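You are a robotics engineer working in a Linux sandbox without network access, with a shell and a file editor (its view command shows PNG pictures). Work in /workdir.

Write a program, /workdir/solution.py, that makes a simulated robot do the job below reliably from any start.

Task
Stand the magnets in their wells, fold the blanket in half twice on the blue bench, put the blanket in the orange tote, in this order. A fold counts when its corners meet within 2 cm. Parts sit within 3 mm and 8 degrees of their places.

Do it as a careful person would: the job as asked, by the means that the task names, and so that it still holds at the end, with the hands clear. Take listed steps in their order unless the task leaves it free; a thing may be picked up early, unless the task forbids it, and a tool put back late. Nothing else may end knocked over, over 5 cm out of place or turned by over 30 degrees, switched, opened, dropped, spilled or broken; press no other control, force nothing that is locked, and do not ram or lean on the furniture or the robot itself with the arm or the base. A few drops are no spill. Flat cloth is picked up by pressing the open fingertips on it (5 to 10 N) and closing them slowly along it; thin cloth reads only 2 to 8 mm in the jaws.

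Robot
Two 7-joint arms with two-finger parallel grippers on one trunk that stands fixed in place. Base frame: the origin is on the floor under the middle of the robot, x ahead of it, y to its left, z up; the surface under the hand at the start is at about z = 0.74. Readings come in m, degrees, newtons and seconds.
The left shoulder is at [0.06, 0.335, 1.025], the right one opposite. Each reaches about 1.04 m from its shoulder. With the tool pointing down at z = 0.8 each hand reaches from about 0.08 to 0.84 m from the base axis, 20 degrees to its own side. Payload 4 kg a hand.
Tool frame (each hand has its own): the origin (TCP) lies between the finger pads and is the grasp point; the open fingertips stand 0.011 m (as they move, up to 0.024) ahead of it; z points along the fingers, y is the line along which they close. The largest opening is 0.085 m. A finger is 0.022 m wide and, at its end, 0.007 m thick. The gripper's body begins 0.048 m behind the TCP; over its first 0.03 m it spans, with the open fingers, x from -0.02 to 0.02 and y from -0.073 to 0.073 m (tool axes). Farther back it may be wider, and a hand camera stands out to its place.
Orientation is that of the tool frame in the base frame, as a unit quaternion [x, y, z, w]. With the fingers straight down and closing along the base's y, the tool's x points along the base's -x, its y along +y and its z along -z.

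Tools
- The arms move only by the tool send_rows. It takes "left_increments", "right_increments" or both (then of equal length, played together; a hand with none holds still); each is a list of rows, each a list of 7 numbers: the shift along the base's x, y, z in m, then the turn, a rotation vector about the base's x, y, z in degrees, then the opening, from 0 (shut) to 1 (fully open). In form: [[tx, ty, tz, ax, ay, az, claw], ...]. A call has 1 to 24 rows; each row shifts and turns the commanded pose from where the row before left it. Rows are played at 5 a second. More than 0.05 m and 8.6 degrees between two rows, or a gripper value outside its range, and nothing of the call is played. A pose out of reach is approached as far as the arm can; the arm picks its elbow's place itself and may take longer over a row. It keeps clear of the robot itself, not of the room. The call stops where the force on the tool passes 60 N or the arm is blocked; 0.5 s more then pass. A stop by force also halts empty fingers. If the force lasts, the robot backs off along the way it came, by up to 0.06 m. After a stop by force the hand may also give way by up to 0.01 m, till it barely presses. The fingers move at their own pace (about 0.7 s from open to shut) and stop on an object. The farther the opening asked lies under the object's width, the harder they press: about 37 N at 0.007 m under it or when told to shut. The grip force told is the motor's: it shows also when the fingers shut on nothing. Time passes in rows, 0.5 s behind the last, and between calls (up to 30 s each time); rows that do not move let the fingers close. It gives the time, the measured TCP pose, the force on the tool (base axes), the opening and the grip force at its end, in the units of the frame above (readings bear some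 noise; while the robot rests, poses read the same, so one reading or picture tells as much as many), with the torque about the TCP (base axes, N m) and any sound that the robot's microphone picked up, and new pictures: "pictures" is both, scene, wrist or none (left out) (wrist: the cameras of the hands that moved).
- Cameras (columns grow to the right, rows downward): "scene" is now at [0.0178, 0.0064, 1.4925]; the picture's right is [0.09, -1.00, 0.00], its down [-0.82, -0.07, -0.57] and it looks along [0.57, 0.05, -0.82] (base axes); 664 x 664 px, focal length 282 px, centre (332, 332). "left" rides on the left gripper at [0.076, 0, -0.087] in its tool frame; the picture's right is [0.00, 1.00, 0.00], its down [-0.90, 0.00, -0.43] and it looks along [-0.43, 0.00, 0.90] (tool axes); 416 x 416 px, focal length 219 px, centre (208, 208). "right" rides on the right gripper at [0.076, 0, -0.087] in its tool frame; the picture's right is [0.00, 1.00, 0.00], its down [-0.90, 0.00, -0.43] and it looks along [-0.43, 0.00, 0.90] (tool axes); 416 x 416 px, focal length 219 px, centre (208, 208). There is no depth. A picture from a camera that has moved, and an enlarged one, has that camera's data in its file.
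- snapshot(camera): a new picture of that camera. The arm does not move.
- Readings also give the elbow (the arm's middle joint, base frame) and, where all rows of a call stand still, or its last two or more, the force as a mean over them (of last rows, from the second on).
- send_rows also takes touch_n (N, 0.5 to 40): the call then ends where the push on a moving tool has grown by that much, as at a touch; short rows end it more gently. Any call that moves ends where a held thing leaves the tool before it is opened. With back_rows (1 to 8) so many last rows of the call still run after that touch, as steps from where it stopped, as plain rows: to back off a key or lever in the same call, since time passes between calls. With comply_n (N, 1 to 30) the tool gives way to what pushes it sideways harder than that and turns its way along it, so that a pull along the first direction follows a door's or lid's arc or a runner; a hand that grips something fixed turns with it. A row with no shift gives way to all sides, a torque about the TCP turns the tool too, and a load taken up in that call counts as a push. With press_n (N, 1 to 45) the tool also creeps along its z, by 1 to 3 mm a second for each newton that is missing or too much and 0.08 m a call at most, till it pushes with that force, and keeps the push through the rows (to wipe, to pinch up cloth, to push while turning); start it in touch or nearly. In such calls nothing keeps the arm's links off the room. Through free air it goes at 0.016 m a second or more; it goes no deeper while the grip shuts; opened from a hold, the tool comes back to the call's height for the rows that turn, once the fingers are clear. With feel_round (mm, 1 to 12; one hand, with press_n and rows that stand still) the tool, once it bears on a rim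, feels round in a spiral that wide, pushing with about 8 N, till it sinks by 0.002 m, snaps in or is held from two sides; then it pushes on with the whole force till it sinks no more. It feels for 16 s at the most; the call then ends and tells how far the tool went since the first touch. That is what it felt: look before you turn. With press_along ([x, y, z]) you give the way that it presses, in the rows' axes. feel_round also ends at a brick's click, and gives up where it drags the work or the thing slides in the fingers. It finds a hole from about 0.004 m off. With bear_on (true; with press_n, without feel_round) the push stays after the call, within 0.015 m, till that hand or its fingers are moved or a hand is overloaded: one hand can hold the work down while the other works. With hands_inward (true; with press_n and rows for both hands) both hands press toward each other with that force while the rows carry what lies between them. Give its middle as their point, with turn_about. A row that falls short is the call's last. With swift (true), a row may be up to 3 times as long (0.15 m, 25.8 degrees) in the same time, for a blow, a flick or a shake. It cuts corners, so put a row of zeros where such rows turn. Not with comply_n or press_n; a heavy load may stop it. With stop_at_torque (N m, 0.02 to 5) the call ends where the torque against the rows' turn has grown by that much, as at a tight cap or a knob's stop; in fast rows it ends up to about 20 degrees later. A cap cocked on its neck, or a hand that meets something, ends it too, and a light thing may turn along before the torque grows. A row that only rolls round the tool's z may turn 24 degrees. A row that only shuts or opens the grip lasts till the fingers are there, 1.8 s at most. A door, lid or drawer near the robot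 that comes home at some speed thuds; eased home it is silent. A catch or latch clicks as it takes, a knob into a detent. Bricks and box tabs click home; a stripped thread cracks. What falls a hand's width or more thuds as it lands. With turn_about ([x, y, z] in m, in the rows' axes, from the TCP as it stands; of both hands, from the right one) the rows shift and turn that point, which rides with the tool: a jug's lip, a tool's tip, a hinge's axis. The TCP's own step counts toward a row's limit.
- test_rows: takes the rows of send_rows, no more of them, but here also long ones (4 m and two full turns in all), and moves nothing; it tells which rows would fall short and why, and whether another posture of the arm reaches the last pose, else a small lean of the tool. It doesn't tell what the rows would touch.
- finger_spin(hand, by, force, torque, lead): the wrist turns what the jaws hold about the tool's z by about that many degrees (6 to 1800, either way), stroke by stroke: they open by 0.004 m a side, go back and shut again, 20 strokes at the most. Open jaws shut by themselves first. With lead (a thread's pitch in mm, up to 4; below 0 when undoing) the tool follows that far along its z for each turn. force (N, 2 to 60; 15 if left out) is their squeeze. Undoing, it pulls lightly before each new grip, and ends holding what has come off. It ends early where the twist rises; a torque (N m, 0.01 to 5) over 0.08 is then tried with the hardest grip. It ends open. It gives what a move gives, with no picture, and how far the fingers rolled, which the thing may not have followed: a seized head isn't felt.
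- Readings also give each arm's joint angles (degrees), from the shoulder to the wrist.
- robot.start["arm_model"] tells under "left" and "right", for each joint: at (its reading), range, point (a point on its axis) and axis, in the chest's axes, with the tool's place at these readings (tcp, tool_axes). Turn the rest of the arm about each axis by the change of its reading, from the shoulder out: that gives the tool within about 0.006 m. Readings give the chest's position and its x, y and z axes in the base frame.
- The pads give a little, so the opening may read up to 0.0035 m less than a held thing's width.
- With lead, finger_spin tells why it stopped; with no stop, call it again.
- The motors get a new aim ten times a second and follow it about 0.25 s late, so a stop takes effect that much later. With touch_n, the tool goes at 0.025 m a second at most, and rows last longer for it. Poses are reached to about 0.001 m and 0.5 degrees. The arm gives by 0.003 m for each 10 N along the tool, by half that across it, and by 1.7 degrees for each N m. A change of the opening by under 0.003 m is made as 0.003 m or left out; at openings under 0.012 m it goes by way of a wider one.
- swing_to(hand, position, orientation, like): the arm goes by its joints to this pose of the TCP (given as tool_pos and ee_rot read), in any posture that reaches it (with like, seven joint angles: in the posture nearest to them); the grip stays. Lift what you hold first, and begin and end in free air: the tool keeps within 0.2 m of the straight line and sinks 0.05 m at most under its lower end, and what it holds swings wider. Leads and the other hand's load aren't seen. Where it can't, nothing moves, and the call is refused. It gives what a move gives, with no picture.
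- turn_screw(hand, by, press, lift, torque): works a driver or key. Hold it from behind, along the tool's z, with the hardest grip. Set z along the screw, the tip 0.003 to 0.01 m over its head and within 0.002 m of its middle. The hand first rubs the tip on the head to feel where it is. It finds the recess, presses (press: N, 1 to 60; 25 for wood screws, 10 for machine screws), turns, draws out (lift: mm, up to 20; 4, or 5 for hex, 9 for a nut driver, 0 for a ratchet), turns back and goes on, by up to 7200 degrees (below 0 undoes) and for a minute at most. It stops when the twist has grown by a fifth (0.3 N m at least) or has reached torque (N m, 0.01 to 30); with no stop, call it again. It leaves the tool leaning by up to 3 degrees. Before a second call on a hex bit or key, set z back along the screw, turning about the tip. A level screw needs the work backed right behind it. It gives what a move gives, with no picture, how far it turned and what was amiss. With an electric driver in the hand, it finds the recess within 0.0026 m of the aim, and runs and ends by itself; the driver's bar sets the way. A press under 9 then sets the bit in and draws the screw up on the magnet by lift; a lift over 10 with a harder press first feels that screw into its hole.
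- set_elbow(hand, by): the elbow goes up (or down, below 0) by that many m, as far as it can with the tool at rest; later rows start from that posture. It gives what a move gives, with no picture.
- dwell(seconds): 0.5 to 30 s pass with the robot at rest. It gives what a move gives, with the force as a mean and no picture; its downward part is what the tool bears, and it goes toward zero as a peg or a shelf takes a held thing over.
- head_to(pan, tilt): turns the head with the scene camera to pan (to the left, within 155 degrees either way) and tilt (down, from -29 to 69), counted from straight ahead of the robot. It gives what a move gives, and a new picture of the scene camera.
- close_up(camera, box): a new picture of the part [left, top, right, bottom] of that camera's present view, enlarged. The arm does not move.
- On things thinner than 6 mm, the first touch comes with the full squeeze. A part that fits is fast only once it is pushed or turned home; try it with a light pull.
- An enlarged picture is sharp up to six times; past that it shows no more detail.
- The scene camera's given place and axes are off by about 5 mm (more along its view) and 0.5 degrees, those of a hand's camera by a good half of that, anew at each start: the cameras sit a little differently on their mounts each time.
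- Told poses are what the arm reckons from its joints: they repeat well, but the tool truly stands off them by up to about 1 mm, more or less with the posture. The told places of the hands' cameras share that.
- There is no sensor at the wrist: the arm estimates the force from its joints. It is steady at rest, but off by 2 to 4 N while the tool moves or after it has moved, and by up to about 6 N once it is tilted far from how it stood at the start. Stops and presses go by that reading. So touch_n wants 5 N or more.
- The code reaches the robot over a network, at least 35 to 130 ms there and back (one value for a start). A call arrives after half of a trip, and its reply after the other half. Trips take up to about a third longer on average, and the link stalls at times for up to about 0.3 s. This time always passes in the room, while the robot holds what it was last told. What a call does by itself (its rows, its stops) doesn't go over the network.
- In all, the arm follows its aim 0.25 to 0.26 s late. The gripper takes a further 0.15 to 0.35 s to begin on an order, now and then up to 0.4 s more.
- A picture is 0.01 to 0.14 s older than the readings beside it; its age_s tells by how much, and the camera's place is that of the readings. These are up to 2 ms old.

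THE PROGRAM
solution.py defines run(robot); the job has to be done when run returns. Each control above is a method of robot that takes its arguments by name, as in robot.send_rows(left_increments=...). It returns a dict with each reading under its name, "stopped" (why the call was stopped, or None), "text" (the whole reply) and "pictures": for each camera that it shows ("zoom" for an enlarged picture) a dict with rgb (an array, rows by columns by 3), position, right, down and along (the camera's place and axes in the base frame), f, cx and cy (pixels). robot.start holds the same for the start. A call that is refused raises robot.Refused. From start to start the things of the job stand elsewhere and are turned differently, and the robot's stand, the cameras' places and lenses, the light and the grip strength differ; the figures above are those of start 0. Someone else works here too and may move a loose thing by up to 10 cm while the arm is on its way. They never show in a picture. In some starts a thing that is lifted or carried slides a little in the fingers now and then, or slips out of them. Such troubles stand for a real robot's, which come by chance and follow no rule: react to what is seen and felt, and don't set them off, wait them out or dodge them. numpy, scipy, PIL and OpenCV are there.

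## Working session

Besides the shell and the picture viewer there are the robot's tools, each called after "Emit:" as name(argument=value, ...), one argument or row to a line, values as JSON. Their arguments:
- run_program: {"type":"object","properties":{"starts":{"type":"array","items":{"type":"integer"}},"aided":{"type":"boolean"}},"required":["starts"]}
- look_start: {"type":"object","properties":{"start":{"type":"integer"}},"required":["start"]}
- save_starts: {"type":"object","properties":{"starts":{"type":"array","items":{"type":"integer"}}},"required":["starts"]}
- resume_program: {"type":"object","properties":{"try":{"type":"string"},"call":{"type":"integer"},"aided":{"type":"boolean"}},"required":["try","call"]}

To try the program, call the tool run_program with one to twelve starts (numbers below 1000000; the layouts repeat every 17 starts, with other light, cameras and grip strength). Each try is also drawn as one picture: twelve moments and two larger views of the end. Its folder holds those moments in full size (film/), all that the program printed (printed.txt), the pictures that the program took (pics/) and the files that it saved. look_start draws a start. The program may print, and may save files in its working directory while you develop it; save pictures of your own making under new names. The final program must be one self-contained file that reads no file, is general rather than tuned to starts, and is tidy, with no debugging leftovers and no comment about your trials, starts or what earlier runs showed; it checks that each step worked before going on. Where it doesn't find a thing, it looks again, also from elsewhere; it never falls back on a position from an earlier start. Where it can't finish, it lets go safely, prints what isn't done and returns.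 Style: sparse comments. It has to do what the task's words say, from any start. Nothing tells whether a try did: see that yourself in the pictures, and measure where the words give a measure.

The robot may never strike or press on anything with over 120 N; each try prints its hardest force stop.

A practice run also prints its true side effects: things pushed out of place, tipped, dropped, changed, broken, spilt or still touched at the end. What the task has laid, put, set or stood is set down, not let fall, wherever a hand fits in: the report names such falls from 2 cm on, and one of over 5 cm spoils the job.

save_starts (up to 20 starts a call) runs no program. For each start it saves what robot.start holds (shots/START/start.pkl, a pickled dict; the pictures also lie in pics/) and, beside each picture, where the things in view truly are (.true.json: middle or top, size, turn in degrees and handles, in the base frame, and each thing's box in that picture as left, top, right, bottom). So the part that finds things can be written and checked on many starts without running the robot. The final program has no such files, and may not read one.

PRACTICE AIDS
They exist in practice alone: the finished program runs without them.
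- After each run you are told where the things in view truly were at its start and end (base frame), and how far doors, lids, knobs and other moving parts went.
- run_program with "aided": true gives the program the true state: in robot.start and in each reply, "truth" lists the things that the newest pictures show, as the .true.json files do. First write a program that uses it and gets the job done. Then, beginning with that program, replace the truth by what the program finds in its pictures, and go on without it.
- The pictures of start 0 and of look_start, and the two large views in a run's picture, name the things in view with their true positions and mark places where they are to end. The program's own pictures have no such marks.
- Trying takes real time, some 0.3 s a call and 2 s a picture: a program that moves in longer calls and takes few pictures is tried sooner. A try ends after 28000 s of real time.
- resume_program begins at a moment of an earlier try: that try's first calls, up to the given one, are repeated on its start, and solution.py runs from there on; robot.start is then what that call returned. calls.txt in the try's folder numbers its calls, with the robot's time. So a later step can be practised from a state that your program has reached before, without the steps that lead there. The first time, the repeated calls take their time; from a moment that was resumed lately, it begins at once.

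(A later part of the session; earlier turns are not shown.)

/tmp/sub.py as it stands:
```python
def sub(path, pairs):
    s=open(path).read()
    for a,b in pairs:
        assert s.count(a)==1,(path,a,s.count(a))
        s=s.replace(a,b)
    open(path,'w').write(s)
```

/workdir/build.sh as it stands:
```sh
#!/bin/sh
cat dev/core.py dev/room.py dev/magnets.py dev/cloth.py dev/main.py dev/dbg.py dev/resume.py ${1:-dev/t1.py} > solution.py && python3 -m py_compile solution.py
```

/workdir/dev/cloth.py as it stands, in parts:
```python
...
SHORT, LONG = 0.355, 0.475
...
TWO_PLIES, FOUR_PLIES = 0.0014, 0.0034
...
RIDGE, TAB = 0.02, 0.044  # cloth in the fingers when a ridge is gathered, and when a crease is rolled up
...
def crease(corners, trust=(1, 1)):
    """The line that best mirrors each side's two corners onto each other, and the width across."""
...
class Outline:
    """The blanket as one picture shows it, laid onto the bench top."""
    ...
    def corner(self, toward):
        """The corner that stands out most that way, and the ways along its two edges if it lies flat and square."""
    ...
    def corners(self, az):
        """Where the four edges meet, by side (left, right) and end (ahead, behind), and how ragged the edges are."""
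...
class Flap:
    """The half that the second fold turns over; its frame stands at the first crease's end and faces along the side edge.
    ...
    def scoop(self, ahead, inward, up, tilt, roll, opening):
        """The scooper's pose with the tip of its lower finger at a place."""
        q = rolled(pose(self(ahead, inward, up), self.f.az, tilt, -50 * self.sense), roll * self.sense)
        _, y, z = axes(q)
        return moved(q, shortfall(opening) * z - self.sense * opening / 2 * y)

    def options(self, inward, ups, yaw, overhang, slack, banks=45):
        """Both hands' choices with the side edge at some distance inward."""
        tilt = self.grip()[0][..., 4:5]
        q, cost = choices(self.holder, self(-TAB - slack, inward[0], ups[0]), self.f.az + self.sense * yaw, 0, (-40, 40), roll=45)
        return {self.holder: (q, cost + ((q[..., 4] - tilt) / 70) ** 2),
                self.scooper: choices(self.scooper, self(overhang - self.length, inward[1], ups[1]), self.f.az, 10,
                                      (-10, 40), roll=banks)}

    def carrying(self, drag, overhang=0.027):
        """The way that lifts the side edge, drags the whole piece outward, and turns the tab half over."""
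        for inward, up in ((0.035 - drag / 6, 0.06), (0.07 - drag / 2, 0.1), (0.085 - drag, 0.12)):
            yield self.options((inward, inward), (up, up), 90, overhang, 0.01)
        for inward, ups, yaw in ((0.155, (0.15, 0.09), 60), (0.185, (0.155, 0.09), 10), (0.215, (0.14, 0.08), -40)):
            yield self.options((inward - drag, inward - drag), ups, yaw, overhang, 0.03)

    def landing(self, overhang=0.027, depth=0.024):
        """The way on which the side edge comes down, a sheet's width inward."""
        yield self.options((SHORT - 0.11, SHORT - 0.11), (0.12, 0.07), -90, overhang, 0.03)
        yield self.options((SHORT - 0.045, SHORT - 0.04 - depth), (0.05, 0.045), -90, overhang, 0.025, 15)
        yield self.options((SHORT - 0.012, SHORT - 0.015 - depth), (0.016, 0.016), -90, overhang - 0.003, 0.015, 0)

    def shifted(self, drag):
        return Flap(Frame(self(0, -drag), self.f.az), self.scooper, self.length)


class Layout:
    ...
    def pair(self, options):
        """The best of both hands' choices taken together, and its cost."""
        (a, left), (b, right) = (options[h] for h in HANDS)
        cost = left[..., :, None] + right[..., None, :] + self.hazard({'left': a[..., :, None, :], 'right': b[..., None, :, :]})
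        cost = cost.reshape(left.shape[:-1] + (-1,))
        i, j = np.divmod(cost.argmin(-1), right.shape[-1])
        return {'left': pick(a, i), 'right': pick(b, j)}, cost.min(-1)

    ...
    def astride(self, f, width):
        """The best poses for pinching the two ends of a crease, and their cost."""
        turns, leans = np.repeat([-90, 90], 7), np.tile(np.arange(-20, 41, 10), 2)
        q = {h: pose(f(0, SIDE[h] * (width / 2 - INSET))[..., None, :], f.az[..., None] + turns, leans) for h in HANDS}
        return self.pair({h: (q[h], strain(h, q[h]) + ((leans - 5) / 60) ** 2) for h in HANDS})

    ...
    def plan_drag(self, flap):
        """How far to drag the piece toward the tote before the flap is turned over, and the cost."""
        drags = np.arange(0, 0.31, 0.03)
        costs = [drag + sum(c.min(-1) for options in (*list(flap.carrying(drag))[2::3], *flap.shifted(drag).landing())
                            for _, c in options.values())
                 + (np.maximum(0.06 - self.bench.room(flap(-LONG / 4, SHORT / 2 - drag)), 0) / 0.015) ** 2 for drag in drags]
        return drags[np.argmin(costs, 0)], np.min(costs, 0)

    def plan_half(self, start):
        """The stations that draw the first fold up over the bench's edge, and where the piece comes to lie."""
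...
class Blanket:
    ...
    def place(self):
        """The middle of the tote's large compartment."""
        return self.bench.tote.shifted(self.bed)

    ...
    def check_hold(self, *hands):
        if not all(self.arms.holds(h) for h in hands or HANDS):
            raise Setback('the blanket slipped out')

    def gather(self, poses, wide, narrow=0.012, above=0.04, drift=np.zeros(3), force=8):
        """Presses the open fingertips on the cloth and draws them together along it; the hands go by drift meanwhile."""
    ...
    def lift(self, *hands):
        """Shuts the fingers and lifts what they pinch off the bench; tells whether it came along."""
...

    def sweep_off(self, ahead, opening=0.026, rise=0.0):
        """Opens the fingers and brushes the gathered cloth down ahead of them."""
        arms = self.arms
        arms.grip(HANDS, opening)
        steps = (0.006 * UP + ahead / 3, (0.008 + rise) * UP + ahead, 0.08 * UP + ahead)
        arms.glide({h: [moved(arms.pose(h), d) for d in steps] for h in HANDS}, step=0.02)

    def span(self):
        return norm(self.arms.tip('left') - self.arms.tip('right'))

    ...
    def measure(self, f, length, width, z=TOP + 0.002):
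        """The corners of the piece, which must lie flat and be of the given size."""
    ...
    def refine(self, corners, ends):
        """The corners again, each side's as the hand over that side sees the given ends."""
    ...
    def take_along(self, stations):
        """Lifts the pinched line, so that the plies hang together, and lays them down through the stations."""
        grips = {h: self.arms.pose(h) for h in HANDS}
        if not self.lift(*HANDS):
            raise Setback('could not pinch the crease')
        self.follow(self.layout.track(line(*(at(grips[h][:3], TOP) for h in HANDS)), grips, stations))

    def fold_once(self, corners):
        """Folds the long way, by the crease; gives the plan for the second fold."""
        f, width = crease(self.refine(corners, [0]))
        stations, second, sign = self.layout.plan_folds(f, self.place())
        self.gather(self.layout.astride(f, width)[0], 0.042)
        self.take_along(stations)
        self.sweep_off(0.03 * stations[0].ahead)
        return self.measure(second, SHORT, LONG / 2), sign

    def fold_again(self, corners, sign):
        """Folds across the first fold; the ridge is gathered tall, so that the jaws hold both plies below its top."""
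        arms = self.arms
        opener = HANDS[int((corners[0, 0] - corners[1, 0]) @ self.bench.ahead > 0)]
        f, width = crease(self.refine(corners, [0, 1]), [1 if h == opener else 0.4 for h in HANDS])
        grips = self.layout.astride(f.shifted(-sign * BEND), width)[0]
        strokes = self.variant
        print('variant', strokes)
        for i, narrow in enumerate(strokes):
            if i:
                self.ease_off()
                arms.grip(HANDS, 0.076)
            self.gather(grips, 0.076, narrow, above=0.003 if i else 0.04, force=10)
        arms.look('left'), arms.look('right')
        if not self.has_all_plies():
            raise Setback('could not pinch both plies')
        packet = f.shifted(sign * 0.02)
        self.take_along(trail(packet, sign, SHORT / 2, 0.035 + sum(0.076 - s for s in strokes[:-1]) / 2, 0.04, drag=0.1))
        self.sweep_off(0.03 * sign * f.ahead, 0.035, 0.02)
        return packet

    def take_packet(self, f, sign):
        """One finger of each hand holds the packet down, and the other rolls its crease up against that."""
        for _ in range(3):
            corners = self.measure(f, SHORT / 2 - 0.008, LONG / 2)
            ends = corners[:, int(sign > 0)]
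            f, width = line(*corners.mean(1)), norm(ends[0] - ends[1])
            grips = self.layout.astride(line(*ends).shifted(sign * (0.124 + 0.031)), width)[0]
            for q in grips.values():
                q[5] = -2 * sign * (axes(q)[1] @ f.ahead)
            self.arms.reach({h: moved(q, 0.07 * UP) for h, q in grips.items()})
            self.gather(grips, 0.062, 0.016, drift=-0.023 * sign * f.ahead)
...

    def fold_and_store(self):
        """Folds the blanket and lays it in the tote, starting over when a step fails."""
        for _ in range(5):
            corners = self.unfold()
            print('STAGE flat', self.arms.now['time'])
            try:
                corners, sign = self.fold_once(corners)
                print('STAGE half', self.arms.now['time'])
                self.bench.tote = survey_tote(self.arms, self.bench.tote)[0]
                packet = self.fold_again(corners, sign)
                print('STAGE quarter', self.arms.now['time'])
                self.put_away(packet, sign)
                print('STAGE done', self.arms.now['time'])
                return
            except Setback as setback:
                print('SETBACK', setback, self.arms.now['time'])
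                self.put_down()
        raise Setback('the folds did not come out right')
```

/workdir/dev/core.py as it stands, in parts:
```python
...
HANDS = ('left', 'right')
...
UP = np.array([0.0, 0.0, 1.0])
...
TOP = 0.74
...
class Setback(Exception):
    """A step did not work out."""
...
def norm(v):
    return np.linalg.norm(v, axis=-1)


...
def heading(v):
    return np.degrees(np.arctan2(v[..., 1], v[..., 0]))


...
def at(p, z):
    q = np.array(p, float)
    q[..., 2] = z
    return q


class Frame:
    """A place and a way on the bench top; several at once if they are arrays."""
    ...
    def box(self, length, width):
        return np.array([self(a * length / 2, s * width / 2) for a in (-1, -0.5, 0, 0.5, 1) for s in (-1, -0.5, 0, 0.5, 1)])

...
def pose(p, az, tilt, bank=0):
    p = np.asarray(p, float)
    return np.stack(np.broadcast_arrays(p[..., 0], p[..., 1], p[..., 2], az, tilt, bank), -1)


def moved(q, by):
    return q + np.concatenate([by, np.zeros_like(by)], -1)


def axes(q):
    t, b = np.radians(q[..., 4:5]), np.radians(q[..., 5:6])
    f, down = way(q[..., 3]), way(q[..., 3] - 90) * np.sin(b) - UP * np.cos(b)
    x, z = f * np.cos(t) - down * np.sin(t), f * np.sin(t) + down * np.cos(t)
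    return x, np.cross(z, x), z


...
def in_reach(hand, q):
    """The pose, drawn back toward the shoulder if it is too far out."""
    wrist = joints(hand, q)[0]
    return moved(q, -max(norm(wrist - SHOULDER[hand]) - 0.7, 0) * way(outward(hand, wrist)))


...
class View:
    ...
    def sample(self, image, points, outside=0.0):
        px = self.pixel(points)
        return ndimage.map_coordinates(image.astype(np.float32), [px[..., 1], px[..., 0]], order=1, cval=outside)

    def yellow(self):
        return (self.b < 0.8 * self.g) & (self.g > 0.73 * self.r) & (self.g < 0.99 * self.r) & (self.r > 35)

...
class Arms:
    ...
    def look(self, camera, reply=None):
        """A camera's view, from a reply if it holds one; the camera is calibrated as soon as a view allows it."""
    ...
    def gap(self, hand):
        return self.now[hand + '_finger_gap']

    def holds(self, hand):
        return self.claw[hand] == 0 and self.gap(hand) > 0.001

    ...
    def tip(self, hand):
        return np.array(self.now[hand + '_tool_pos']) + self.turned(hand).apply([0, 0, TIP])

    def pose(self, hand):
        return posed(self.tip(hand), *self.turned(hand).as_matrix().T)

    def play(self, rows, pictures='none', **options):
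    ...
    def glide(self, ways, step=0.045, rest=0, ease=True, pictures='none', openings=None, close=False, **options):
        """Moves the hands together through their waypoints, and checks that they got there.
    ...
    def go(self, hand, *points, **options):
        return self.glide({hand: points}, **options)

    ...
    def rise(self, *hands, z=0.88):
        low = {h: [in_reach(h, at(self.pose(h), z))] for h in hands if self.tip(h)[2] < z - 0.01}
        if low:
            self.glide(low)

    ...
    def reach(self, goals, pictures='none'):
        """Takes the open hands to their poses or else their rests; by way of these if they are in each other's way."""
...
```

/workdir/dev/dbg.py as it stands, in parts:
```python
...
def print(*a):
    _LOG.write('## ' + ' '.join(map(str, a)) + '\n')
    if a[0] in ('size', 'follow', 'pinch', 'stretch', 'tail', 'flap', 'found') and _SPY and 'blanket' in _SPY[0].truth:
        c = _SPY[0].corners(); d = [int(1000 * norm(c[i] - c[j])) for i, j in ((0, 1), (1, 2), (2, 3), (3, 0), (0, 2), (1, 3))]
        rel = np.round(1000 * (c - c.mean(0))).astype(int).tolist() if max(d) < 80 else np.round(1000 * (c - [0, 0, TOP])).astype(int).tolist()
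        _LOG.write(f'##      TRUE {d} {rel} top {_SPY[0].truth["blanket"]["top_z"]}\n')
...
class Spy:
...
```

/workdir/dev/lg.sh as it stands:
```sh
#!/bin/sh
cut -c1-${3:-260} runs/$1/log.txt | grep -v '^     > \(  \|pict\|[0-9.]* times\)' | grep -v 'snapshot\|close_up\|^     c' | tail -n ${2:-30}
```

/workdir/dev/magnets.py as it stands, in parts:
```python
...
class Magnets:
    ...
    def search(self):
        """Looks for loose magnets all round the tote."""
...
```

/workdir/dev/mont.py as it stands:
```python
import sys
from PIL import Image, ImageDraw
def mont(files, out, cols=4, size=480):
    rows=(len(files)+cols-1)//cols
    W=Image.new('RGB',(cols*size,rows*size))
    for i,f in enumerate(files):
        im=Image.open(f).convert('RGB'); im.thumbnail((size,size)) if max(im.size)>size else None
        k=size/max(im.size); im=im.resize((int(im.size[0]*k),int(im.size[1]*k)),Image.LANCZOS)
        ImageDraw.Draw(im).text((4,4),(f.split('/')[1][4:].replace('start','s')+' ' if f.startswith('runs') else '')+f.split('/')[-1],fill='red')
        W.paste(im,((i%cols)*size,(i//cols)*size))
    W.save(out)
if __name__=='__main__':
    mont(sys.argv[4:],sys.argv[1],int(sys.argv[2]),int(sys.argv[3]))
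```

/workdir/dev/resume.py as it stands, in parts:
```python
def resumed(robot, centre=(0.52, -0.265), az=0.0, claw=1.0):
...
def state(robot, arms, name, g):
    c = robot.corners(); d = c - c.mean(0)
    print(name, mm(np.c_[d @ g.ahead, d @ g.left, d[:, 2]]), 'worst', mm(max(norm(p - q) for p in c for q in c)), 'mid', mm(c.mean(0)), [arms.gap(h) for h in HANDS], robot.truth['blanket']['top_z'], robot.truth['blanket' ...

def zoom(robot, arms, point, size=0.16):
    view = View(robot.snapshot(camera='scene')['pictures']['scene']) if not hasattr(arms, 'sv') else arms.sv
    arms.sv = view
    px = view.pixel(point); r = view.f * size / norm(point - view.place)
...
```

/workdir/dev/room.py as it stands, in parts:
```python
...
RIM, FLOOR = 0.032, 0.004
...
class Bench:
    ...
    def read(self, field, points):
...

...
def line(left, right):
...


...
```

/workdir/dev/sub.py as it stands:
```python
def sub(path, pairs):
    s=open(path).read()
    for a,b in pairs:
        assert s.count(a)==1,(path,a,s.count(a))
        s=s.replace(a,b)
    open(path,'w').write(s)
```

```bash
cd /workdir && cat > /tmp/e.py <<'E'
exec(open('dev/sub.py').read())
sub('dev/cloth.py',[
("""    def options(self, inward, ups, yaw, overhang, slack, banks=45):
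""","""    def options(self, inward, ups, yaw, overhang, slack, lean=40, banks=45):
"""),
("""                                      (-10, 40), roll=banks)}
""","""                                      (0, lean), roll=banks)}
"""),
("(0.05, 0.045), -90, overhang, 0.025, 15)","(0.05, 0.045), -90, overhang, 0.025, 20, 15)"),
("overhang - 0.003, 0.015, 0)","overhang - 0.003, 0.015, 10, 0)"),
])
s=open('dev/cloth.py').read()
a=s.index('    def fold_once(self'); b=s.index('    def fold_and_store')
s=s[:a]+'''    def fold_once(self, corners):
        """Folds the long way, by the crease; gives the place of the folded piece."""
        f, width = crease(self.refine(corners, [0]))
        stations, half = self.layout.plan_half(f)
        self.gather(self.layout.astride(f, width)[0], 0.042)
        self.take_along(stations)
        self.sweep_off(HANDS, 0.03 * half.ahead)
        return half

    def take_half(self, flap):
        """Rolls up the crease's end with one hand, and slides the other along the raised side edge to the loose corners."""
        arms, holder, scooper = self.arms, flap.holder, flap.scooper
        grip = flap.grip()[0]
        low, raised, eased, out = (pose(flap(*p), *grip[3:]) for p in (
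            (-0.06, 0.018, 0.06), (-0.095, 0.03, 0.1), (-0.065, 0.02, 0.075), (-0.052, 0.012, 0.035)))
        above, beside, entry, under = (flap.scoop(-0.105, *p, 12, 40, 0.06) for p in (
            (-0.08, 0.13), (-0.035, 0.036), (-0.025, 0.016), (0.036, 0.014)))
        arms.reach({holder: moved(grip, 0.07 * UP), scooper: above})
        self.gather({holder: grip}, 0.056, drift=-0.026 * flap.f.ahead)
        if not self.lift(holder):
            raise Setback('could not roll up the crease')
        arms.glide({holder: [low, raised], scooper: [above, above]}, step=0.02, openings={scooper: 0.06})
        arms.go(scooper, beside, entry, step=0.03, close=True)
        if arms.go(scooper, under, step=0.012, close=True, touch_n=10)['stopped']:
            raise Setback('the finger did not get under the edge')
        along = dict(step=0.012, ease=False, close=True)
        arms.glide({holder: [eased], scooper: [flap.scoop(-0.15, 0.028, 0.016, 10, 25, 0.045)]}, openings={scooper: 0.045}, **along)
        end = (0.022 - flap.length, 0.022, 0.014, 5, 0)
        arms.glide({holder: [out], scooper: [flap.scoop(*end, 0.025)]}, openings={scooper: 0.025}, **along)
        arms.go(scooper, flap.scoop(*end, 0), step=0.005, ease=False, openings={scooper: 0}, close=True)
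        view = arms.look(holder, arms.go(holder, moved(raised, -0.02 * flap.f.ahead), step=0.03, pictures='wrist', close=True))
        print('pinch', arms.gap(holder), arms.gap(scooper), arms.tip(scooper))
        if min(map(arms.gap, HANDS)) < TWO_PLIES:
            raise Setback('did not get both corners')
        return self.held_corner(view, scooper)

    def held_corner(self, view, hand):
        """How far the held corner stands out behind the fingers' middle, and how deep it lies between them."""
        x, _, z = axes(self.arms.pose(hand))
        behind, deep = np.mgrid[0.013:0.07:0.001, 0:0.05:0.001]
        cloth = view.sample(view.yellow(), self.arms.tip(hand) - behind[..., None] * x - deep[..., None] * z) > 0.5
        print('cloth', cloth.sum(0), cloth.sum(1))
        if cloth.sum() < 20:
            return 0.01, 0.024
        return 0.0125 + 0.001 * cloth[:, 3:15].sum(0).max(), 0.001 * cloth.sum(1).max()

    def smooth_tab(self, flap):
        self.sweep_off([flap.holder], 0.06 * flap.f.ahead, rise=-0.004)

    def drop_half(self, flap):
        """Lays the side edge back where it was."""
        arms = self.arms
        arms.grip([flap.scooper], 0.04)
        arms.go(flap.scooper, *(moved(arms.pose(flap.scooper), flap(0, -0.06, up) - flap.f.origin) for up in (0.03, 0.14)), close=True)
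        if arms.holds(flap.holder):
            arms.go(flap.holder, pose(flap(-TAB, 0.012, 0.014), *arms.pose(flap.holder)[3:]), step=0.02)
            self.smooth_tab(flap)
        arms.rise(flap.holder)

    def through(self, track, **options):
        track = [self.layout.pair(choice)[0] for choice in track]
        reply = self.arms.glide({h: [p[h] for p in track] for h in HANDS}, close=True, **options)
        print('follow', [self.arms.gap(h) for h in HANDS])
        self.check_hold()
        return reply

    def turn_over(self, flap, overhang, depth):
        """Carries the side edge across and sets it on the other, as the hands' cameras show that; gives the packet's place."""
        arms, drag = self.arms, self.layout.plan_drag(flap)[0]
        self.whereabouts = Frame(flap(-LONG / 4, SHORT / 2 - drag / 2), flap.f.az).box(0.35, 0.45 + drag)
        reply = self.through(flap.carrying(drag, overhang), step=0.025, pictures='wrist')
        inward = flap.sense * flap.f.left
        far, near = (Outline(arms.look(h, reply), self.bench, flap(-0.1, SHORT - drag), 0.25).corner(inward + s * flap.f.ahead)[0]
                     for h, s in ((flap.holder, 1), (flap.scooper, -1)))
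        print('found', far, near, norm(far - near) - flap.length, drag, overhang, depth)
        if abs(norm(far - near) - flap.length) > 0.02:
            raise Setback('lost sight of the lower corners')
        flap = Flap(Frame(far, heading(far - near)), flap.scooper, norm(far - near)).shifted(SHORT)
        self.through(flap.landing(overhang, depth), step=0.02)
        self.smooth_tab(flap)
        arms.grip([flap.scooper], 0.08)
        arms.rise(*HANDS, z=TOP + 0.12)
        return Frame(flap(-flap.length / 2, 0.75 * SHORT), flap.f.az)

    def fold_again(self, half):
        """Turns the half on the tote's side over onto the other; gives the packet's place."""
        for _ in range(3):
            far, near = self.measure(half, LONG / 2, SHORT)[HANDS.index(self.layout.scooper)]
            flap = Flap(Frame(far, heading(far - near)), self.layout.scooper, norm(far - near))
            try:
                hold = self.take_half(flap)
            except Setback as setback:
                print('SETBACK', setback, self.arms.now['time'])
                self.drop_half(flap)
            else:
                return self.turn_over(flap, *hold)
        raise Setback('could not take up the side edge')

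'''+s[b:]
a=s.index('    def sweep_off(self'); b=s.index('    def span(self')
s=s[:a]+'''    def sweep_off(self, hands, ahead, opening=0.026, rise=0.0):
        """Opens the fingers and brushes the gathered cloth down ahead of them."""
        arms = self.arms
        arms.grip(hands, opening)
        steps = ((0.006 + rise) * UP + ahead / 3, (0.008 + rise) * UP + ahead, 0.08 * UP + ahead)
        arms.glide({h: [in_reach(h, moved(arms.pose(h), d)) for d in steps] for h in hands}, step=0.02, close=True)

'''+s[b:]
open('dev/cloth.py','w').write(s)
E
python3 /tmp/e.py; cat > dev/t33.py <<'E'

def run(robot):
    robot = Spy(robot)
    try:
        arms, bench = resumed(robot, (0.62, -0.065))
        b = Blanket(arms, bench, 0.0275)
        arms.reach({}, 'both')
        q = pose([0.555, 0.44, TOP], -90, 0)
        arms.reach({'left': moved(q, 0.05 * UP)})
        arms.go('left', moved(q, -0.008 * UP))
        press = dict(press_n=6, press_along=[0, 0, -1])
        arms.play({'left': [[0] * 6 + [1]] * 3 + [[0, 0.012, 0, 0, 0, 0, 1]] * 8}, **press)
        arms.rise('left')
        arms.reach({}, 'both')
        mid = robot.corners().mean(0) + [0.115, 0, 0]
        f = b.fold_again(Frame(at(mid, TOP), 0.0))
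        arms.reach({}, 'both')
        zoom(robot, arms, f.origin)
        state(robot, arms, 'RES fold2', f)
        c = b.measure(f, LONG / 2, SHORT / 2 - 0.008)
        g = line(c[1, 0], c[1, 1])      # faces the tote
        h = 'right'
        q = pose(g(-0.016), g.az + 90, 10, 2)
        arms.reach({h: moved(q, 0.07 * UP)})
        b.gather({h: q}, 0.06, 0.016, drift=-0.024 * g.ahead)
        b.lift(h)
        state(robot, arms, 'RES lifted', f)
        t = Frame(b.place().origin, -90.0)
        arms.go(h, pose(g(-0.05, 0, 0.06), g.az + 90, 10), pose(g(-0.04, 0, 0.1), g.az + 90, 10), step=0.02)
        zoom(robot, arms, g(-0.05, 0, 0.05), 0.2)
        for a, up in ((-0.13, 0.1), (-0.05, 0.1), (0.02, 0.08), (0.045, 0.045), (0.048, 0.02)):
            arms.go(h, pose(t(a, 0, up), 0, 10), step=0.02, pictures='wrist')
            zoom(robot, arms, t(a - 0.04, 0, 0.05), 0.2)
            state(robot, arms, 'RES way', f)
        b.sweep_off([h], 0.035 * t.ahead, 0.035, 0.005)
        arms.reach({}, 'both')
        zoom(robot, arms, t.origin, 0.2)
        state(robot, arms, 'RES tote', f)
        b.measure(Frame(t.origin, 0.0), LONG / 2, SHORT / 2 - 0.008, TOP + FLOOR + 0.002)
    except Exception:
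        print(_tb.format_exc())
E
./build.sh dev/t33.py
```

```text
(no output)
```

Emit:
resume_program(
  try="068_start53",
  call=62,
  aided=true,
)

```text
start 53: the program ran to its end; ended at 252 s after 25 calls; force stops 0; side effects: none; picture: runs/076_start53/film.png
truly, at the start (base frame, m): magnet middle [0.494, -0.23, 0.757], turned -92.0 degrees; magnet middle [0.55, -0.253, 0.757], turned 2.0 degrees; magnet middle [0.622, -0.236, 0.757], turned -80.0 degrees; magnet middle [0.886, -0.148, 0.757], turned -121.0 degrees; magnet middle [0.778, -0.253, 0.757], turned -119.0 degrees; blanket middle [0.64, 0.321, 0.765], its own corners [[0.501, 0.353, 0.741], [0.606, 0.287, 0.741], [0.72, 0.382, 0.741], [0.679, 0.27, 0.756]], 19% lying open; blue bench top [0.725, 0.434, 0.74], turned 90.0 degrees; orange tote top [0.648, -0.065, 0.744], turned -90.0 degrees; small wire spool middle [0.55, -0.428, 0.769], turned -90.0 degrees; tote middle [0.62, -0.065, 0.756], turned -90.0 degrees; spool washer middle [0.66, -0.385, 0.745], turned -90.0 degrees; brake disc middle [0.66, -0.46, 0.745], turned -90.0 degrees
truly, at the end (base frame, m): magnet middle [0.778, -0.253, 0.757], turned -119.0 degrees; blanket middle [0.546, 0.229, 0.745], its own corners [[0.415, 0.281, 0.741], [0.414, 0.254, 0.746], [0.412, 0.27, 0.751], [0.413, 0.271, 0.742]], 27% lying open; tote middle [0.62, -0.065, 0.756], turned -90.0 degrees; firebrick liner middle [0.74, 0.674, 0.803], turned -90.0 degrees; flue top middle [0.6, 0.697, 0.75], turned -90.0 degrees; liner comb middle [0.74, 0.7, 0.752], turned -90.0 degrees; firebrick liner middle [0.74, 0.726, 0.803], turned -90.0 degrees
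```

```bash
cd /workdir && dev/lg.sh 076_start53 60 330
```

```text
[6] send_rows reach t=203.6 real=52 scene+left | l [0.4356 0.6652 1.0602] F[2.7, -0.7, -1.9] gap 0.0849 g0.0 q[-36   8   7  97  -2  50   3]
[7] send_rows reach<view_at<overlook<inspect<measure t=206.3 real=56 left | l [0.5151 0.3843 1.0641] F[2.4, -1.4, -0.9] gap 0.0849 g0.1 q[-13  16  -8  81   3  78  -2]
## shift left None [0.9924 1.     0.9767]
## size [-5.1493 -5.3824] [-1.5997  3.6495] [2.3389 0.8426 0.734  0.7528] [0.6754 0.5568 0.4432 0.5652 0.6652 0.2035 0.4331 0.2067]
##      TRUE [357, 6, 354, 10, 363, 348] [[448, 571, 1], [435, 214, 1], [433, 208, 1], [443, 562, 1]] top 0.753
[8] send_rows reach<take_half<fold_again t=210.0 real=60  | l [0.6496 0.2161 0.8105] F[1.2, -0.8, -2.6] gap 0.0849 g0.0 q[ 15  50   9  69  -8  61 -95] | r [0.5416 0.1471 0.8815] F[1.5, 1.2, 2.2] gap 0.0851 g0.2 q[  0  53 -49 100 -18   2  30]
[9] send_rows gather<take_half<fold_again t=211.6 real=63  | l [0.649  0.2156 0.7418] F[1.7, -2.5, 0.4] gap 0.0559 g0.0 q[ 14  56   8  71  -8  54 -95]
[10] send_rows gather<take_half<fold_again t=213.0 real=71  | l [0.6498 0.2157 0.7373] F[0.5, -2.2, 7.7] gap 0.0564 g1.9 q[ 14  56   8  70  -8  54 -95]
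[11] send_rows gather<take_half<fold_again t=214.9 real=86  | l [0.6262 0.216  0.7414] F[3.2, -1.1, 6.6] gap 0.0113 g0.5 q[ 15  53   8  77  -8  50 -95]
## pinch [(0.0113, 6.6)]
##      TRUE [358, 6, 355, 10, 364, 349] [[452, 565, 1], [443, 207, 1], [442, 201, 1], [447, 556, 1]] top 0.762
[12] send_rows lift<take_half<fold_again t=217.5 real=101  | l [0.6227 0.2167 0.7614] F[2.2, -1.1, -1.7] gap 0.0039 g29.6 q[ 16  51   8  77  -8  52 -95]
## lifted [(0.0039, 29.6)]
[13] send_rows take_half<fold_again t=219.7 real=113  | l [0.5707 0.2347 0.8404] F[1.8, -1.2, -1.1] gap 0.0039 g29.5 q[ 16  38   9  87  -7  55 -94] | r [0.5413 0.1467 0.8819] F[1.9, 1.8, 2.4] gap 0.06 g0.0 q[ -1  53 -49 100 -18   2  30]
## room 0.03913344556304002
[14] send_rows take_half<fold_again t=221.8 real=129  | r [0.5423 0.202  0.7675] F[0.2, 1.4, 3.6] gap 0.06 g0.0 q[  7  69 -48  95 -13  -9  32]
## room 0.0005354451581125047
[15] send_rows take_half<fold_again t=225.1 real=147  | r [0.5432 0.2633 0.7653] F[1.6, 1.1, 1.2] gap 0.06 g0.0 q[ 16  70 -43  86 -17  -6  30]
## room -0.003928064356099811
[16] send_rows take_half<fold_again t=226.6 real=157  | l [0.6008 0.2247 0.8153] F[-0.3, -0.8, -0.7] gap 0.0039 g30.1 q[ 16  44   9  81  -7  56 -95] | r [0.5067 0.2495 0.7694] F[1.3, 0.5, 2.3] gap 0.0449 g0.1 q[ 13  70 -48  93 -22 -10  23]
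## room 0.0009160134414187143
[17] send_rows take_half<fold_again t=228.5 real=172  | l [0.6137 0.2156 0.7747] F[1.9, -1.6, -1.3] gap 0.0039 g29.9 q[ 16  49   9  80  -8  52 -95] | r [0.4558 0.2371 0.7632] F[2.0, 0.9, 3.0] gap 0.0248 g0.1 q[ 11  71 -52  98 -33 -10  11]
## room 0.03656969832271696
[18] send_rows take_half<fold_again t=229.7 real=179  | r [0.4558 0.2282 0.7547] F[1.1, 2.6, 1.4] gap 0.0028 g30.1 q[  9  73 -54  99 -31 -12  11]
## room 0.044918722586297144
[19] send_rows take_half<fold_again t=231.8 real=195 left | l [0.5506 0.2352 0.8396] F[0.5, -1.1, -2.7] gap 0.0039 g29.9 q[ 17  37  10  91  -7  53 -94]
## pinch 0.0039 0.0028 [0.4556 0.2281 0.7535]
##      TRUE [349, 8, 345, 10, 355, 339] [[463, 562, 1], [433, 215, 24], [434, 209, 30], [457, 553, 1]] top 0.86
## cloth [8 8 7 7 8 8 7 7 7 8 7 7 7 6 5 6 6 5 5 5 5 5 4 3 0 0 0 0 0 0 0 0 0 0 0 0 0 0 0 0 0 0 0 0 0 0 0 0 0 0] [14 24 24 24 23 19 14  7  2  0  0  0  0  0  0  0  0  0  0  0  0  0  0  0  0  0  0  0  0  0  0  0  0  0  0  0  0  0  0  0  0  0  0  0  0  0  0  0  0  0  0  0  0  0  0  0  0  0]
## room 0.019413837591321995
[20] send_rows through<turn_over<fold_again t=239.3 real=249  | l [0.5897 0.103  0.8932] F[-0.1, -2.4, -0.9] gap 0.0039 g30.1 q[ 22  42  -3  68   2  70 -61] | r [0.4517 0.1056 0.8308] F[1.2, 0.0, 0.7] gap 0.0028 g29.8 q[ 88  45  36 100  18  26 -80]
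[21] send_rows through<turn_over<fold_again t=242.3 real=272 right+left | l [0.5911 0.1502 0.8797] F[2.0, -1.6, -0.5] gap 0.0039 g29.8 q[  7  43 -23  73  16  67  11] | r [0.453  0.1523 0.8202] F[0.4, -1.6, 0.0] gap 0.0028 g29.6 q[ 80  47  27  88  13  35 -74]
## follow [0.0039, 0.0028]
##      TRUE [152, 7, 147, 10, 155, 144] [[416, 278, 1], [425, 152, 86], [423, 153, 93], [415, 268, 1]] top 0.9
## found [0.6359 0.3448 0.74  ] [0.4176 0.277  0.74  ] -0.0035199005278313267 0.27 0.0205 0.024
##      TRUE [152, 7, 147, 10, 155, 144] [[416, 278, 1], [425, 152, 86], [423, 153, 93], [415, 268, 1]] top 0.9
## room 0.037401466387789906
[22] send_rows through<turn_over<fold_again t=246.2 real=304  | l [0.5825 0.3156 0.7564] F[-0.8, -3.0, 0.3] gap 0.0044 g29.6 q[ -7  61 -25  64  25  78  55] | r [0.4454 0.2447 0.756 ] F[2.1, 0.3, -0.2] gap 0.0028 g29.4 q[ 58  61  -3  55  11  56 -48]
## follow [0.0044, 0.0028]
##      TRUE [54, 7, 50, 10, 57, 46] [[-4, 24, -17], [5, -20, 14], [4, -19, 21], [-5, 14, -17]] top 0.779
[23] send_rows grip<sweep_off<smooth_tab<turn_over<fold_again t=247.3 real=311  | l [0.5831 0.315  0.7566] F[-0.6, -1.4, -0.1] gap 0.0265 g0.0 q[ -7  61 -25  64  25  78  55]
## room 0.012360309696750518
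[24] send_rows sweep_off<smooth_tab<turn_over<fold_again t=249.9 real=327  | l [0.6406 0.333  0.8373] F[0.0, -3.6, 0.5] gap 0.0265 g0.0 q[ -4  64 -24  40  24  97  63]
[25] send_rows grip<turn_over<fold_again t=251.7 real=337  | r [0.4453 0.2444 0.756 ] F[1.0, -0.4, -0.6] gap 0.0807 g0.2 q[ 58  61  -3  56  11  56 -48]
## Traceback (most recent call last):
  File "solution.py", line 1874, in run
    f = b.fold_again(Frame(at(mid, TOP), 0.0))
  File "solution.py", line 1742, in fold_again
    return self.turn_over(flap, *hold)
           ~~~~~~~~~~~~~~^^^^^^^^^^^^^
  File "solution.py", line 1728, in turn_over
    arms.rise(*HANDS, z=TOP + 0.12)
    ~~~~~~~~~^^^^^^^^^^^^^^^^^^^^^^
  File "solution.py", line 482, in rise
    self.glide(low)
    ~~~~~~~~~~^^^^^
  File "solution.py", line 438, in glide
    raise Setback('the arms would meet')
<run_path>.Setback: the arms would meet
```

```bash
cd /workdir && cat > /tmp/e.py <<'E'
exec(open('dev/sub.py').read())
sub('dev/cloth.py',[
("""            yield self.options((inward, inward), (up, up), 90, overhang, 0.01)
""","""            yield self.options((inward, inward + 0.3 * up), (up, up), 90, overhang, 0.01)
"""),
("((0.035 - drag / 6, 0.06), (0.07 - drag / 2, 0.1), (0.085 - drag, 0.12))","((0.025 - drag / 6, 0.06), (0.05 - drag / 2, 0.1), (0.06 - drag, 0.12))"),
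])
sub('dev/core.py',[("            self.glide(low)\n","            self.glide(low, close=True)\n")])
E
python3 /tmp/e.py; ./build.sh dev/t33.py
```

```text
(no output)
```

Emit:
resume_program(
  try="068_start53",
  call=62,
  aided=true,
)

```text
start 53: the program ran to its end; ended at 295 s after 52 calls; force stops 0; side effects: none; picture: runs/077_start53/film.png
truly, at the start (base frame, m): magnet middle [0.494, -0.23, 0.757], turned -92.0 degrees; magnet middle [0.55, -0.253, 0.757], turned 2.0 degrees; magnet middle [0.622, -0.236, 0.757], turned -80.0 degrees; magnet middle [0.886, -0.148, 0.757], turned -121.0 degrees; magnet middle [0.778, -0.253, 0.757], turned -119.0 degrees; blanket middle [0.64, 0.321, 0.765], its own corners [[0.501, 0.353, 0.741], [0.606, 0.287, 0.741], [0.72, 0.382, 0.741], [0.679, 0.27, 0.756]], 19% lying open; blue bench top [0.725, 0.434, 0.74], turned 90.0 degrees; orange tote top [0.648, -0.065, 0.744], turned -90.0 degrees; small wire spool middle [0.55, -0.428, 0.769], turned -90.0 degrees; tote middle [0.62, -0.065, 0.756], turned -90.0 degrees; spool washer middle [0.66, -0.385, 0.745], turned -90.0 degrees; brake disc middle [0.66, -0.46, 0.745], turned -90.0 degrees
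truly, at the end (base frame, m): magnet middle [0.494, -0.23, 0.757], turned -92.0 degrees; magnet middle [0.55, -0.253, 0.757], turned 2.0 degrees; magnet middle [0.622, -0.236, 0.757], turned -80.0 degrees; magnet middle [0.886, -0.148, 0.757], turned -121.0 degrees; magnet middle [0.778, -0.253, 0.757], turned -119.0 degrees; blanket middle [0.643, -0.059, 0.75], its own corners [[0.522, 0.017, 0.745], [0.522, -0.016, 0.75], [0.516, 0.0, 0.756], [0.518, 0.001, 0.746]], 26% lying open; blue bench top [0.725, 0.434, 0.74], turned 90.0 degrees; orange tote top [0.648, -0.065, 0.744], turned -90.0 degrees; tote middle [0.62, -0.065, 0.756], turned -90.0 degrees; fire grate middle [0.48, 0.7, 0.752], turned 0.0 degrees; spool washer middle [0.66, -0.385, 0.745], turned -90.0 degrees; flue top middle [0.6, 0.697, 0.75], turned -90.0 degrees; small wire spool middle [0.55, -0.428, 0.769], turned -90.0 degrees; firebrick liner middle [0.74, 0.674, 0.803], turned -90.0 degrees; firebrick liner middle [0.74, 0.726, 0.803], turned -90.0 degrees; brake disc middle [0.66, -0.46, 0.745], turned -90.0 degrees
```

```bash
cd /workdir && grep '^##' runs/077_start53/log.txt | grep -v 'room\|shift' | cut -c1-220 | tail -32; python3 dev/mont.py v/a.png 3 500 $(ls runs/077_start53/pics/*zoom.png | tail -8) $(ls runs/077_start53/pics/*_left.png runs/077_start53/pics/*_right.png | sort | tail -1)
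```

```text
## rough [(476.4, 'left', 7.5), (1.4, 'right', 0.0)]
## size [-5.2762 -4.9429] [-1.6452  4.3345] [2.3159 0.8497 0.8577 0.9586] [0.6751 0.5586 0.443  0.5656 0.6659 0.2053 0.4333 0.2063]
##      TRUE [356, 7, 354, 10, 363, 347] [[447, 571, 1], [435, 215, 1], [434, 208, 1], [442, 562, 1]] top 0.753
## pinch [(0.012, 7.4)]
##      TRUE [356, 6, 353, 10, 362, 347] [[454, 567, 1], [435, 211, 1], [434, 205, 1], [449, 558, 1]] top 0.766
## lifted [(0.0044, 6.0)]
## pinch 0.0044 0.0028 [0.4553 0.2282 0.7543]
##      TRUE [349, 9, 346, 10, 355, 339] [[463, 563, 1], [429, 216, 24], [429, 210, 31], [457, 554, 1]] top 0.862
## cloth [11 11 11 11 11 12 12 11 11 11 11 10 10 10 10 10  9 10 10 10  9  8  9  0  0  0  0  0  0  0  0  0  0  0  0  0  0  0  0  0  0  0  0  0  0  0  0  0  0  0] [18 23 23 23 23 23 23 23 23 20 11  5  0  0  0  0  0  0  0  
## follow [0.0039, 0.0028]
##      TRUE [172, 8, 166, 10, 175, 163] [[450, 302, 1], [426, 151, 81], [423, 152, 89], [446, 292, 1]] top 0.899
## found [0.6786 0.3193 0.74  ] [0.4502 0.2985 0.74  ] -0.0032361899224014057 0.27 0.0245 0.023
##      TRUE [172, 8, 166, 10, 175, 163] [[450, 302, 1], [426, 151, 81], [423, 152, 89], [446, 292, 1]] top 0.899
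## follow [0.0039, 0.0028]
##      TRUE [50, 9, 49, 9, 55, 43] [[1, 23, -17], [1, -18, 12], [1, -17, 21], [-2, 14, -17]] top 0.779
## RES fold2 [[4, 11, -5], [-3, -15, 1], [-1, 3, 7], [0, 1, -5]] worst 27 mid [444, 290, 746] [0.0851, 0.0851] 0.764 0.26
## size [0.1036 1.2505] [ 1.9477 15.3867] [1.1177 1.1497 1.633  0.8874] [0.675  0.3284 0.4401 0.2931 0.6988 0.1586 0.4651 0.11  ]
##      TRUE [26, 18, 12, 10, 14, 17] [[3, 11, -5], [-1, -15, 1], [-1, 3, 7], [0, 1, -5]] top 0.764
## pinch [(0.0156, 7.4)]
##      TRUE [29, 21, 8, 10, 12, 19] [[2, 12, -4], [0, -17, 1], [-2, 4, 5], [0, 2, -3]] top 0.769
## lifted [(0.0032, 30.2)]
## RES lifted [[3, 12, -4], [-2, -17, 1], [-2, 4, 5], [0, 1, -3]] worst 30 mid [437, 272, 745] [0.0851, 0.0032] 0.789 0.23
## RES way [[1, 14, -3], [3, -17, 1], [-4, 3, 3], [0, 0, -2]] worst 32 mid [526, 124, 744] [0.0851, 0.0032] 0.863 0.17
## RES way [[1, 9, -14], [3, -10, 14], [-3, 4, 3], [-1, -3, -3]] worst 34 mid [522, 74, 759] [0.0851, 0.0032] 0.863 0.19
## RES way [[2, 19, -3], [3, -17, 2], [-4, -2, 4], [0, 0, -2]] worst 36 mid [521, -5, 748] [0.0851, 0.0032] 0.844 0.2
## RES way [[3, 17, -4], [2, -15, 2], [-4, -1, 5], [-1, -1, -3]] worst 33 mid [520, -5, 749] [0.0851, 0.0032] 0.809 0.23
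## RES way [[4, 17, -4], [2, -15, 1], [-4, -1, 6], [-1, 0, -3]] worst 32 mid [519, -4, 749] [0.0851, 0.0032] 0.787 0.24
## RES tote [[4, 16, -4], [1, -17, 1], [-4, 0, 7], [-1, 1, -3]] worst 33 mid [520, 1, 749] [0.0851, 0.0851] 0.784 0.26
## size [  3.2107 -17.6431] [ 6.8386 19.4488] [1.1092 1.5429 2.4689 7.2982] [ 0.7486  0.0517  0.5103  0.0177  0.7626 -0.1241  0.5471 -0.1676]
##      TRUE [33, 18, 10, 16, 21, 17] [[2, 16, -4], [2, -16, 1], [-4, -1, 7], [-2, 0, -3]] top 0.784
```

View /workdir/v/a.png

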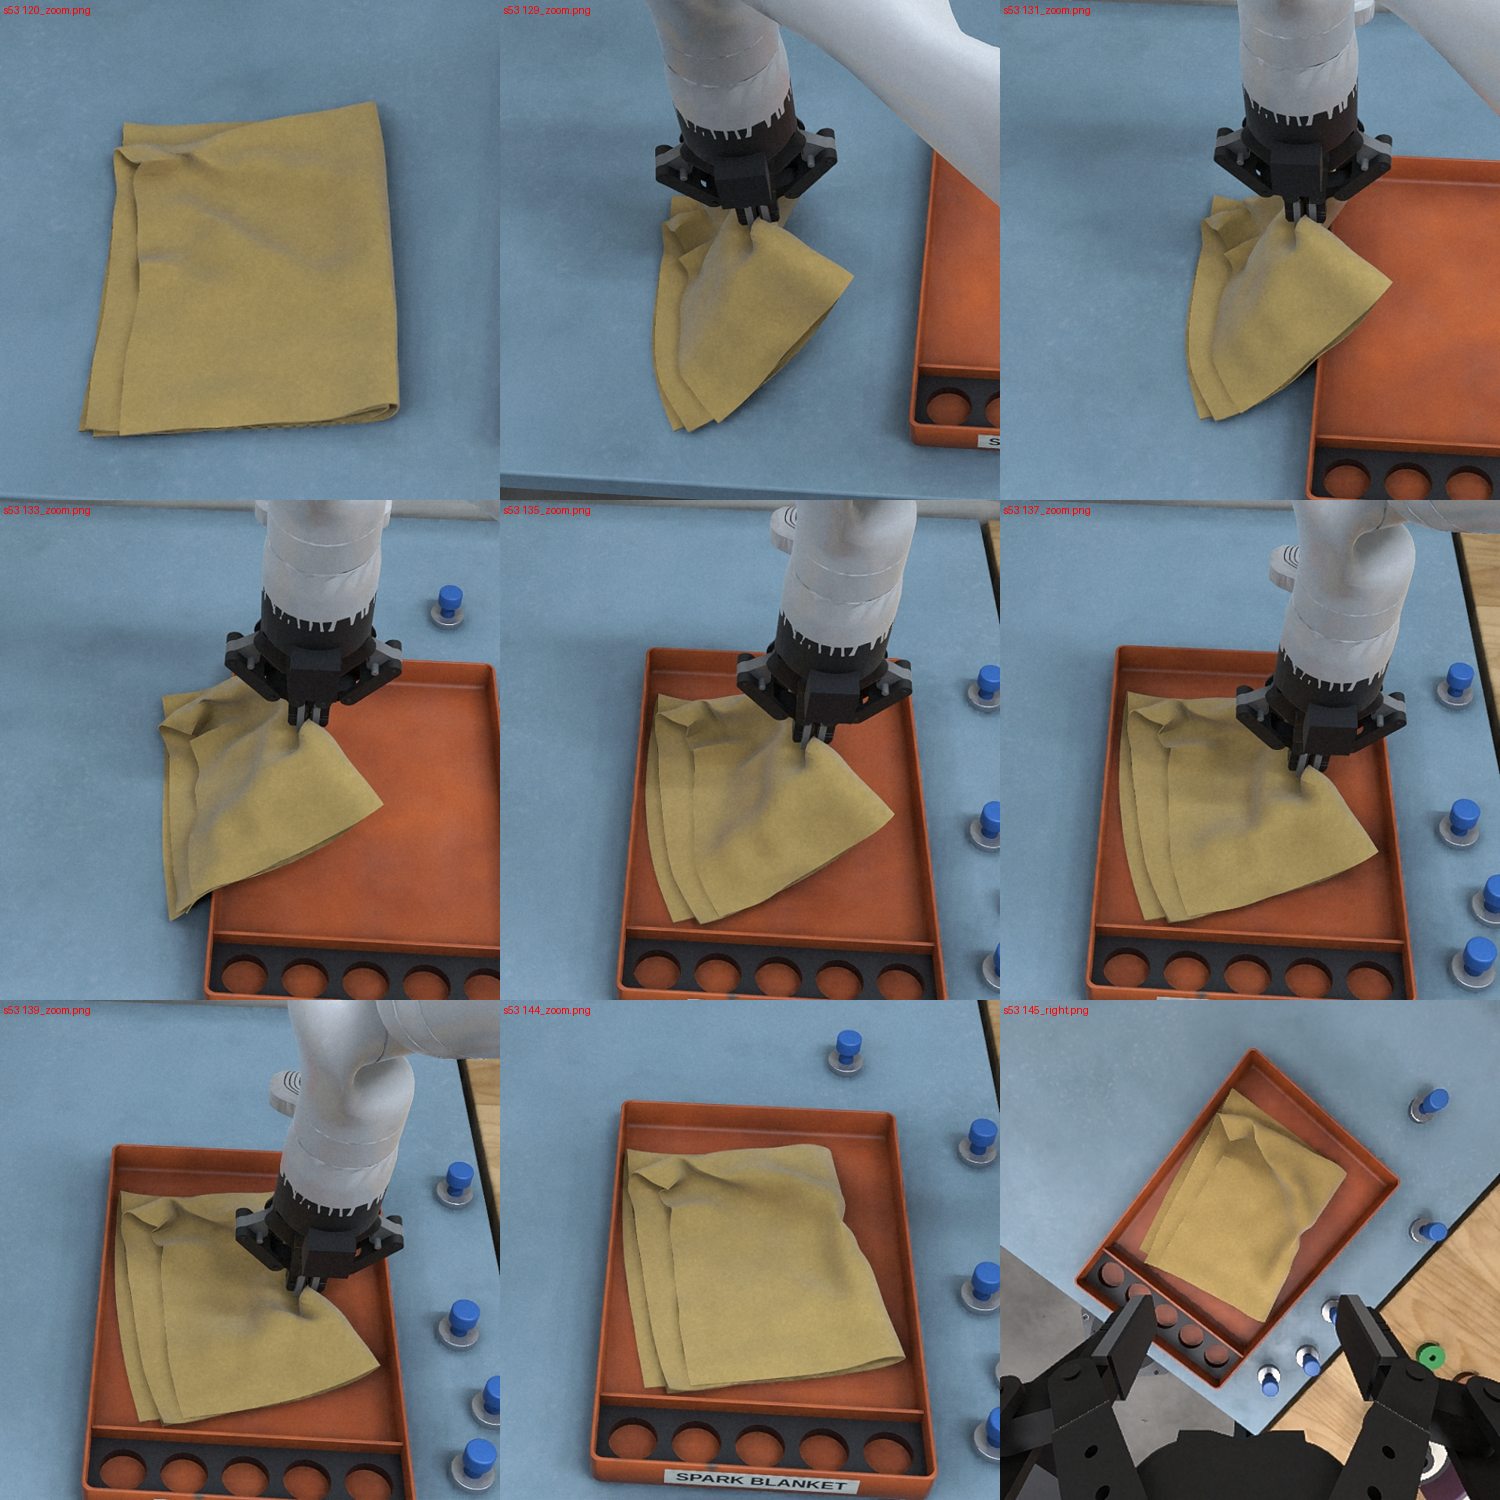

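```bash
cd /workdir && cat > dev/f1.py <<'E'
import sys,re,glob,ast,numpy as np
np.set_printoptions(precision=1,suppress=True)
def cs(t): return np.array(ast.literal_eval(re.search(r'\] (\[\[.*\]\])',t).group(1)),float)
for d in sorted([g for a in sys.argv[1:] for g in glob.glob(f'runs/{a}_*')]):
    try: R=open(d+'/log.txt').read().split('\n')
    except: continue
    for i,l in enumerate(R):
        if 'STAGE half' in l:
            j=max(k for k in range(i) if 'STAGE flat' in R[k])
            get=lambda k: np.array(ast.literal_eval(re.search(r'c (\[\[.*\]\])',[x for x in R[:k] if x.startswith('     c')][-1]).group(1)))*1000
            flat=get(j); c=get(i+8 if len(sys.argv)>20 else i)
            y=(c[1]-c[0]+c[2]-c[3]); y/=np.linalg.norm(y)
            lat=[(c[0]-c[3])@y,(c[1]-c[2])@y]
            e=flat[1]-flat[0]+flat[2]-flat[3]; f=flat[3]-flat[0]+flat[2]-flat[1]
            face=np.sign(np.cross(e,f)[2]); skew=np.degrees(np.arcsin(e@f/np.linalg.norm(e)/np.linalg.norm(f)))
            print(d,'lat in material',np.array(lat),'face',face,'flat skew %.2f'%skew,'z',c[:,2]-740,'c0 left' if y[1]<0 else 'c1 left', 'c0 near' if flat[0,0]<flat[3,0] else 'c0 far')
E
python3 dev/f1.py 06? 05? 04?
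```

```text
runs/067_start39 lat in material [-5. -6.] face -1.0 flat skew 0.37 z [1. 1. 1. 3.] c0 left c0 far
runs/067_start43 lat in material [-1.9 -9.4] face 1.0 flat skew 1.57 z [ 4. 21.  1.  1.] c0 left c0 far
runs/067_start46 lat in material [-6. -7.] face -1.0 flat skew 5.22 z [3. 3. 2. 1.] c1 left c0 near
runs/067_start48 lat in material [-5.  -4.9] face -1.0 flat skew 0.47 z [5. 2. 5. 5.] c0 left c0 far
runs/068_start53 lat in material [-9.1 -6. ] face -1.0 flat skew 0.47 z [1. 1. 1. 1.] c0 left c0 far
runs/068_start56 lat in material [-5.  -5.9] face -1.0 flat skew 1.26 z [1. 2. 4. 3.] c0 left c0 far
runs/068_start58 lat in material [ 3.1 -2. ] face 1.0 flat skew 0.46 z [ 9. 15.  1.  1.] c0 left c0 far
runs/068_start60 lat in material [-4. -3.] face 1.0 flat skew 0.21 z [3. 6. 4. 1.] c0 left c0 far
runs/068_start63 lat in material [-3. -9.] face -1.0 flat skew 1.09 z [3. 3. 1. 1.] c1 left c0 near
runs/068_start66 lat in material [-2. -4.] face -1.0 flat skew 1.12 z [4. 1. 6. 6.] c0 left c0 far
```

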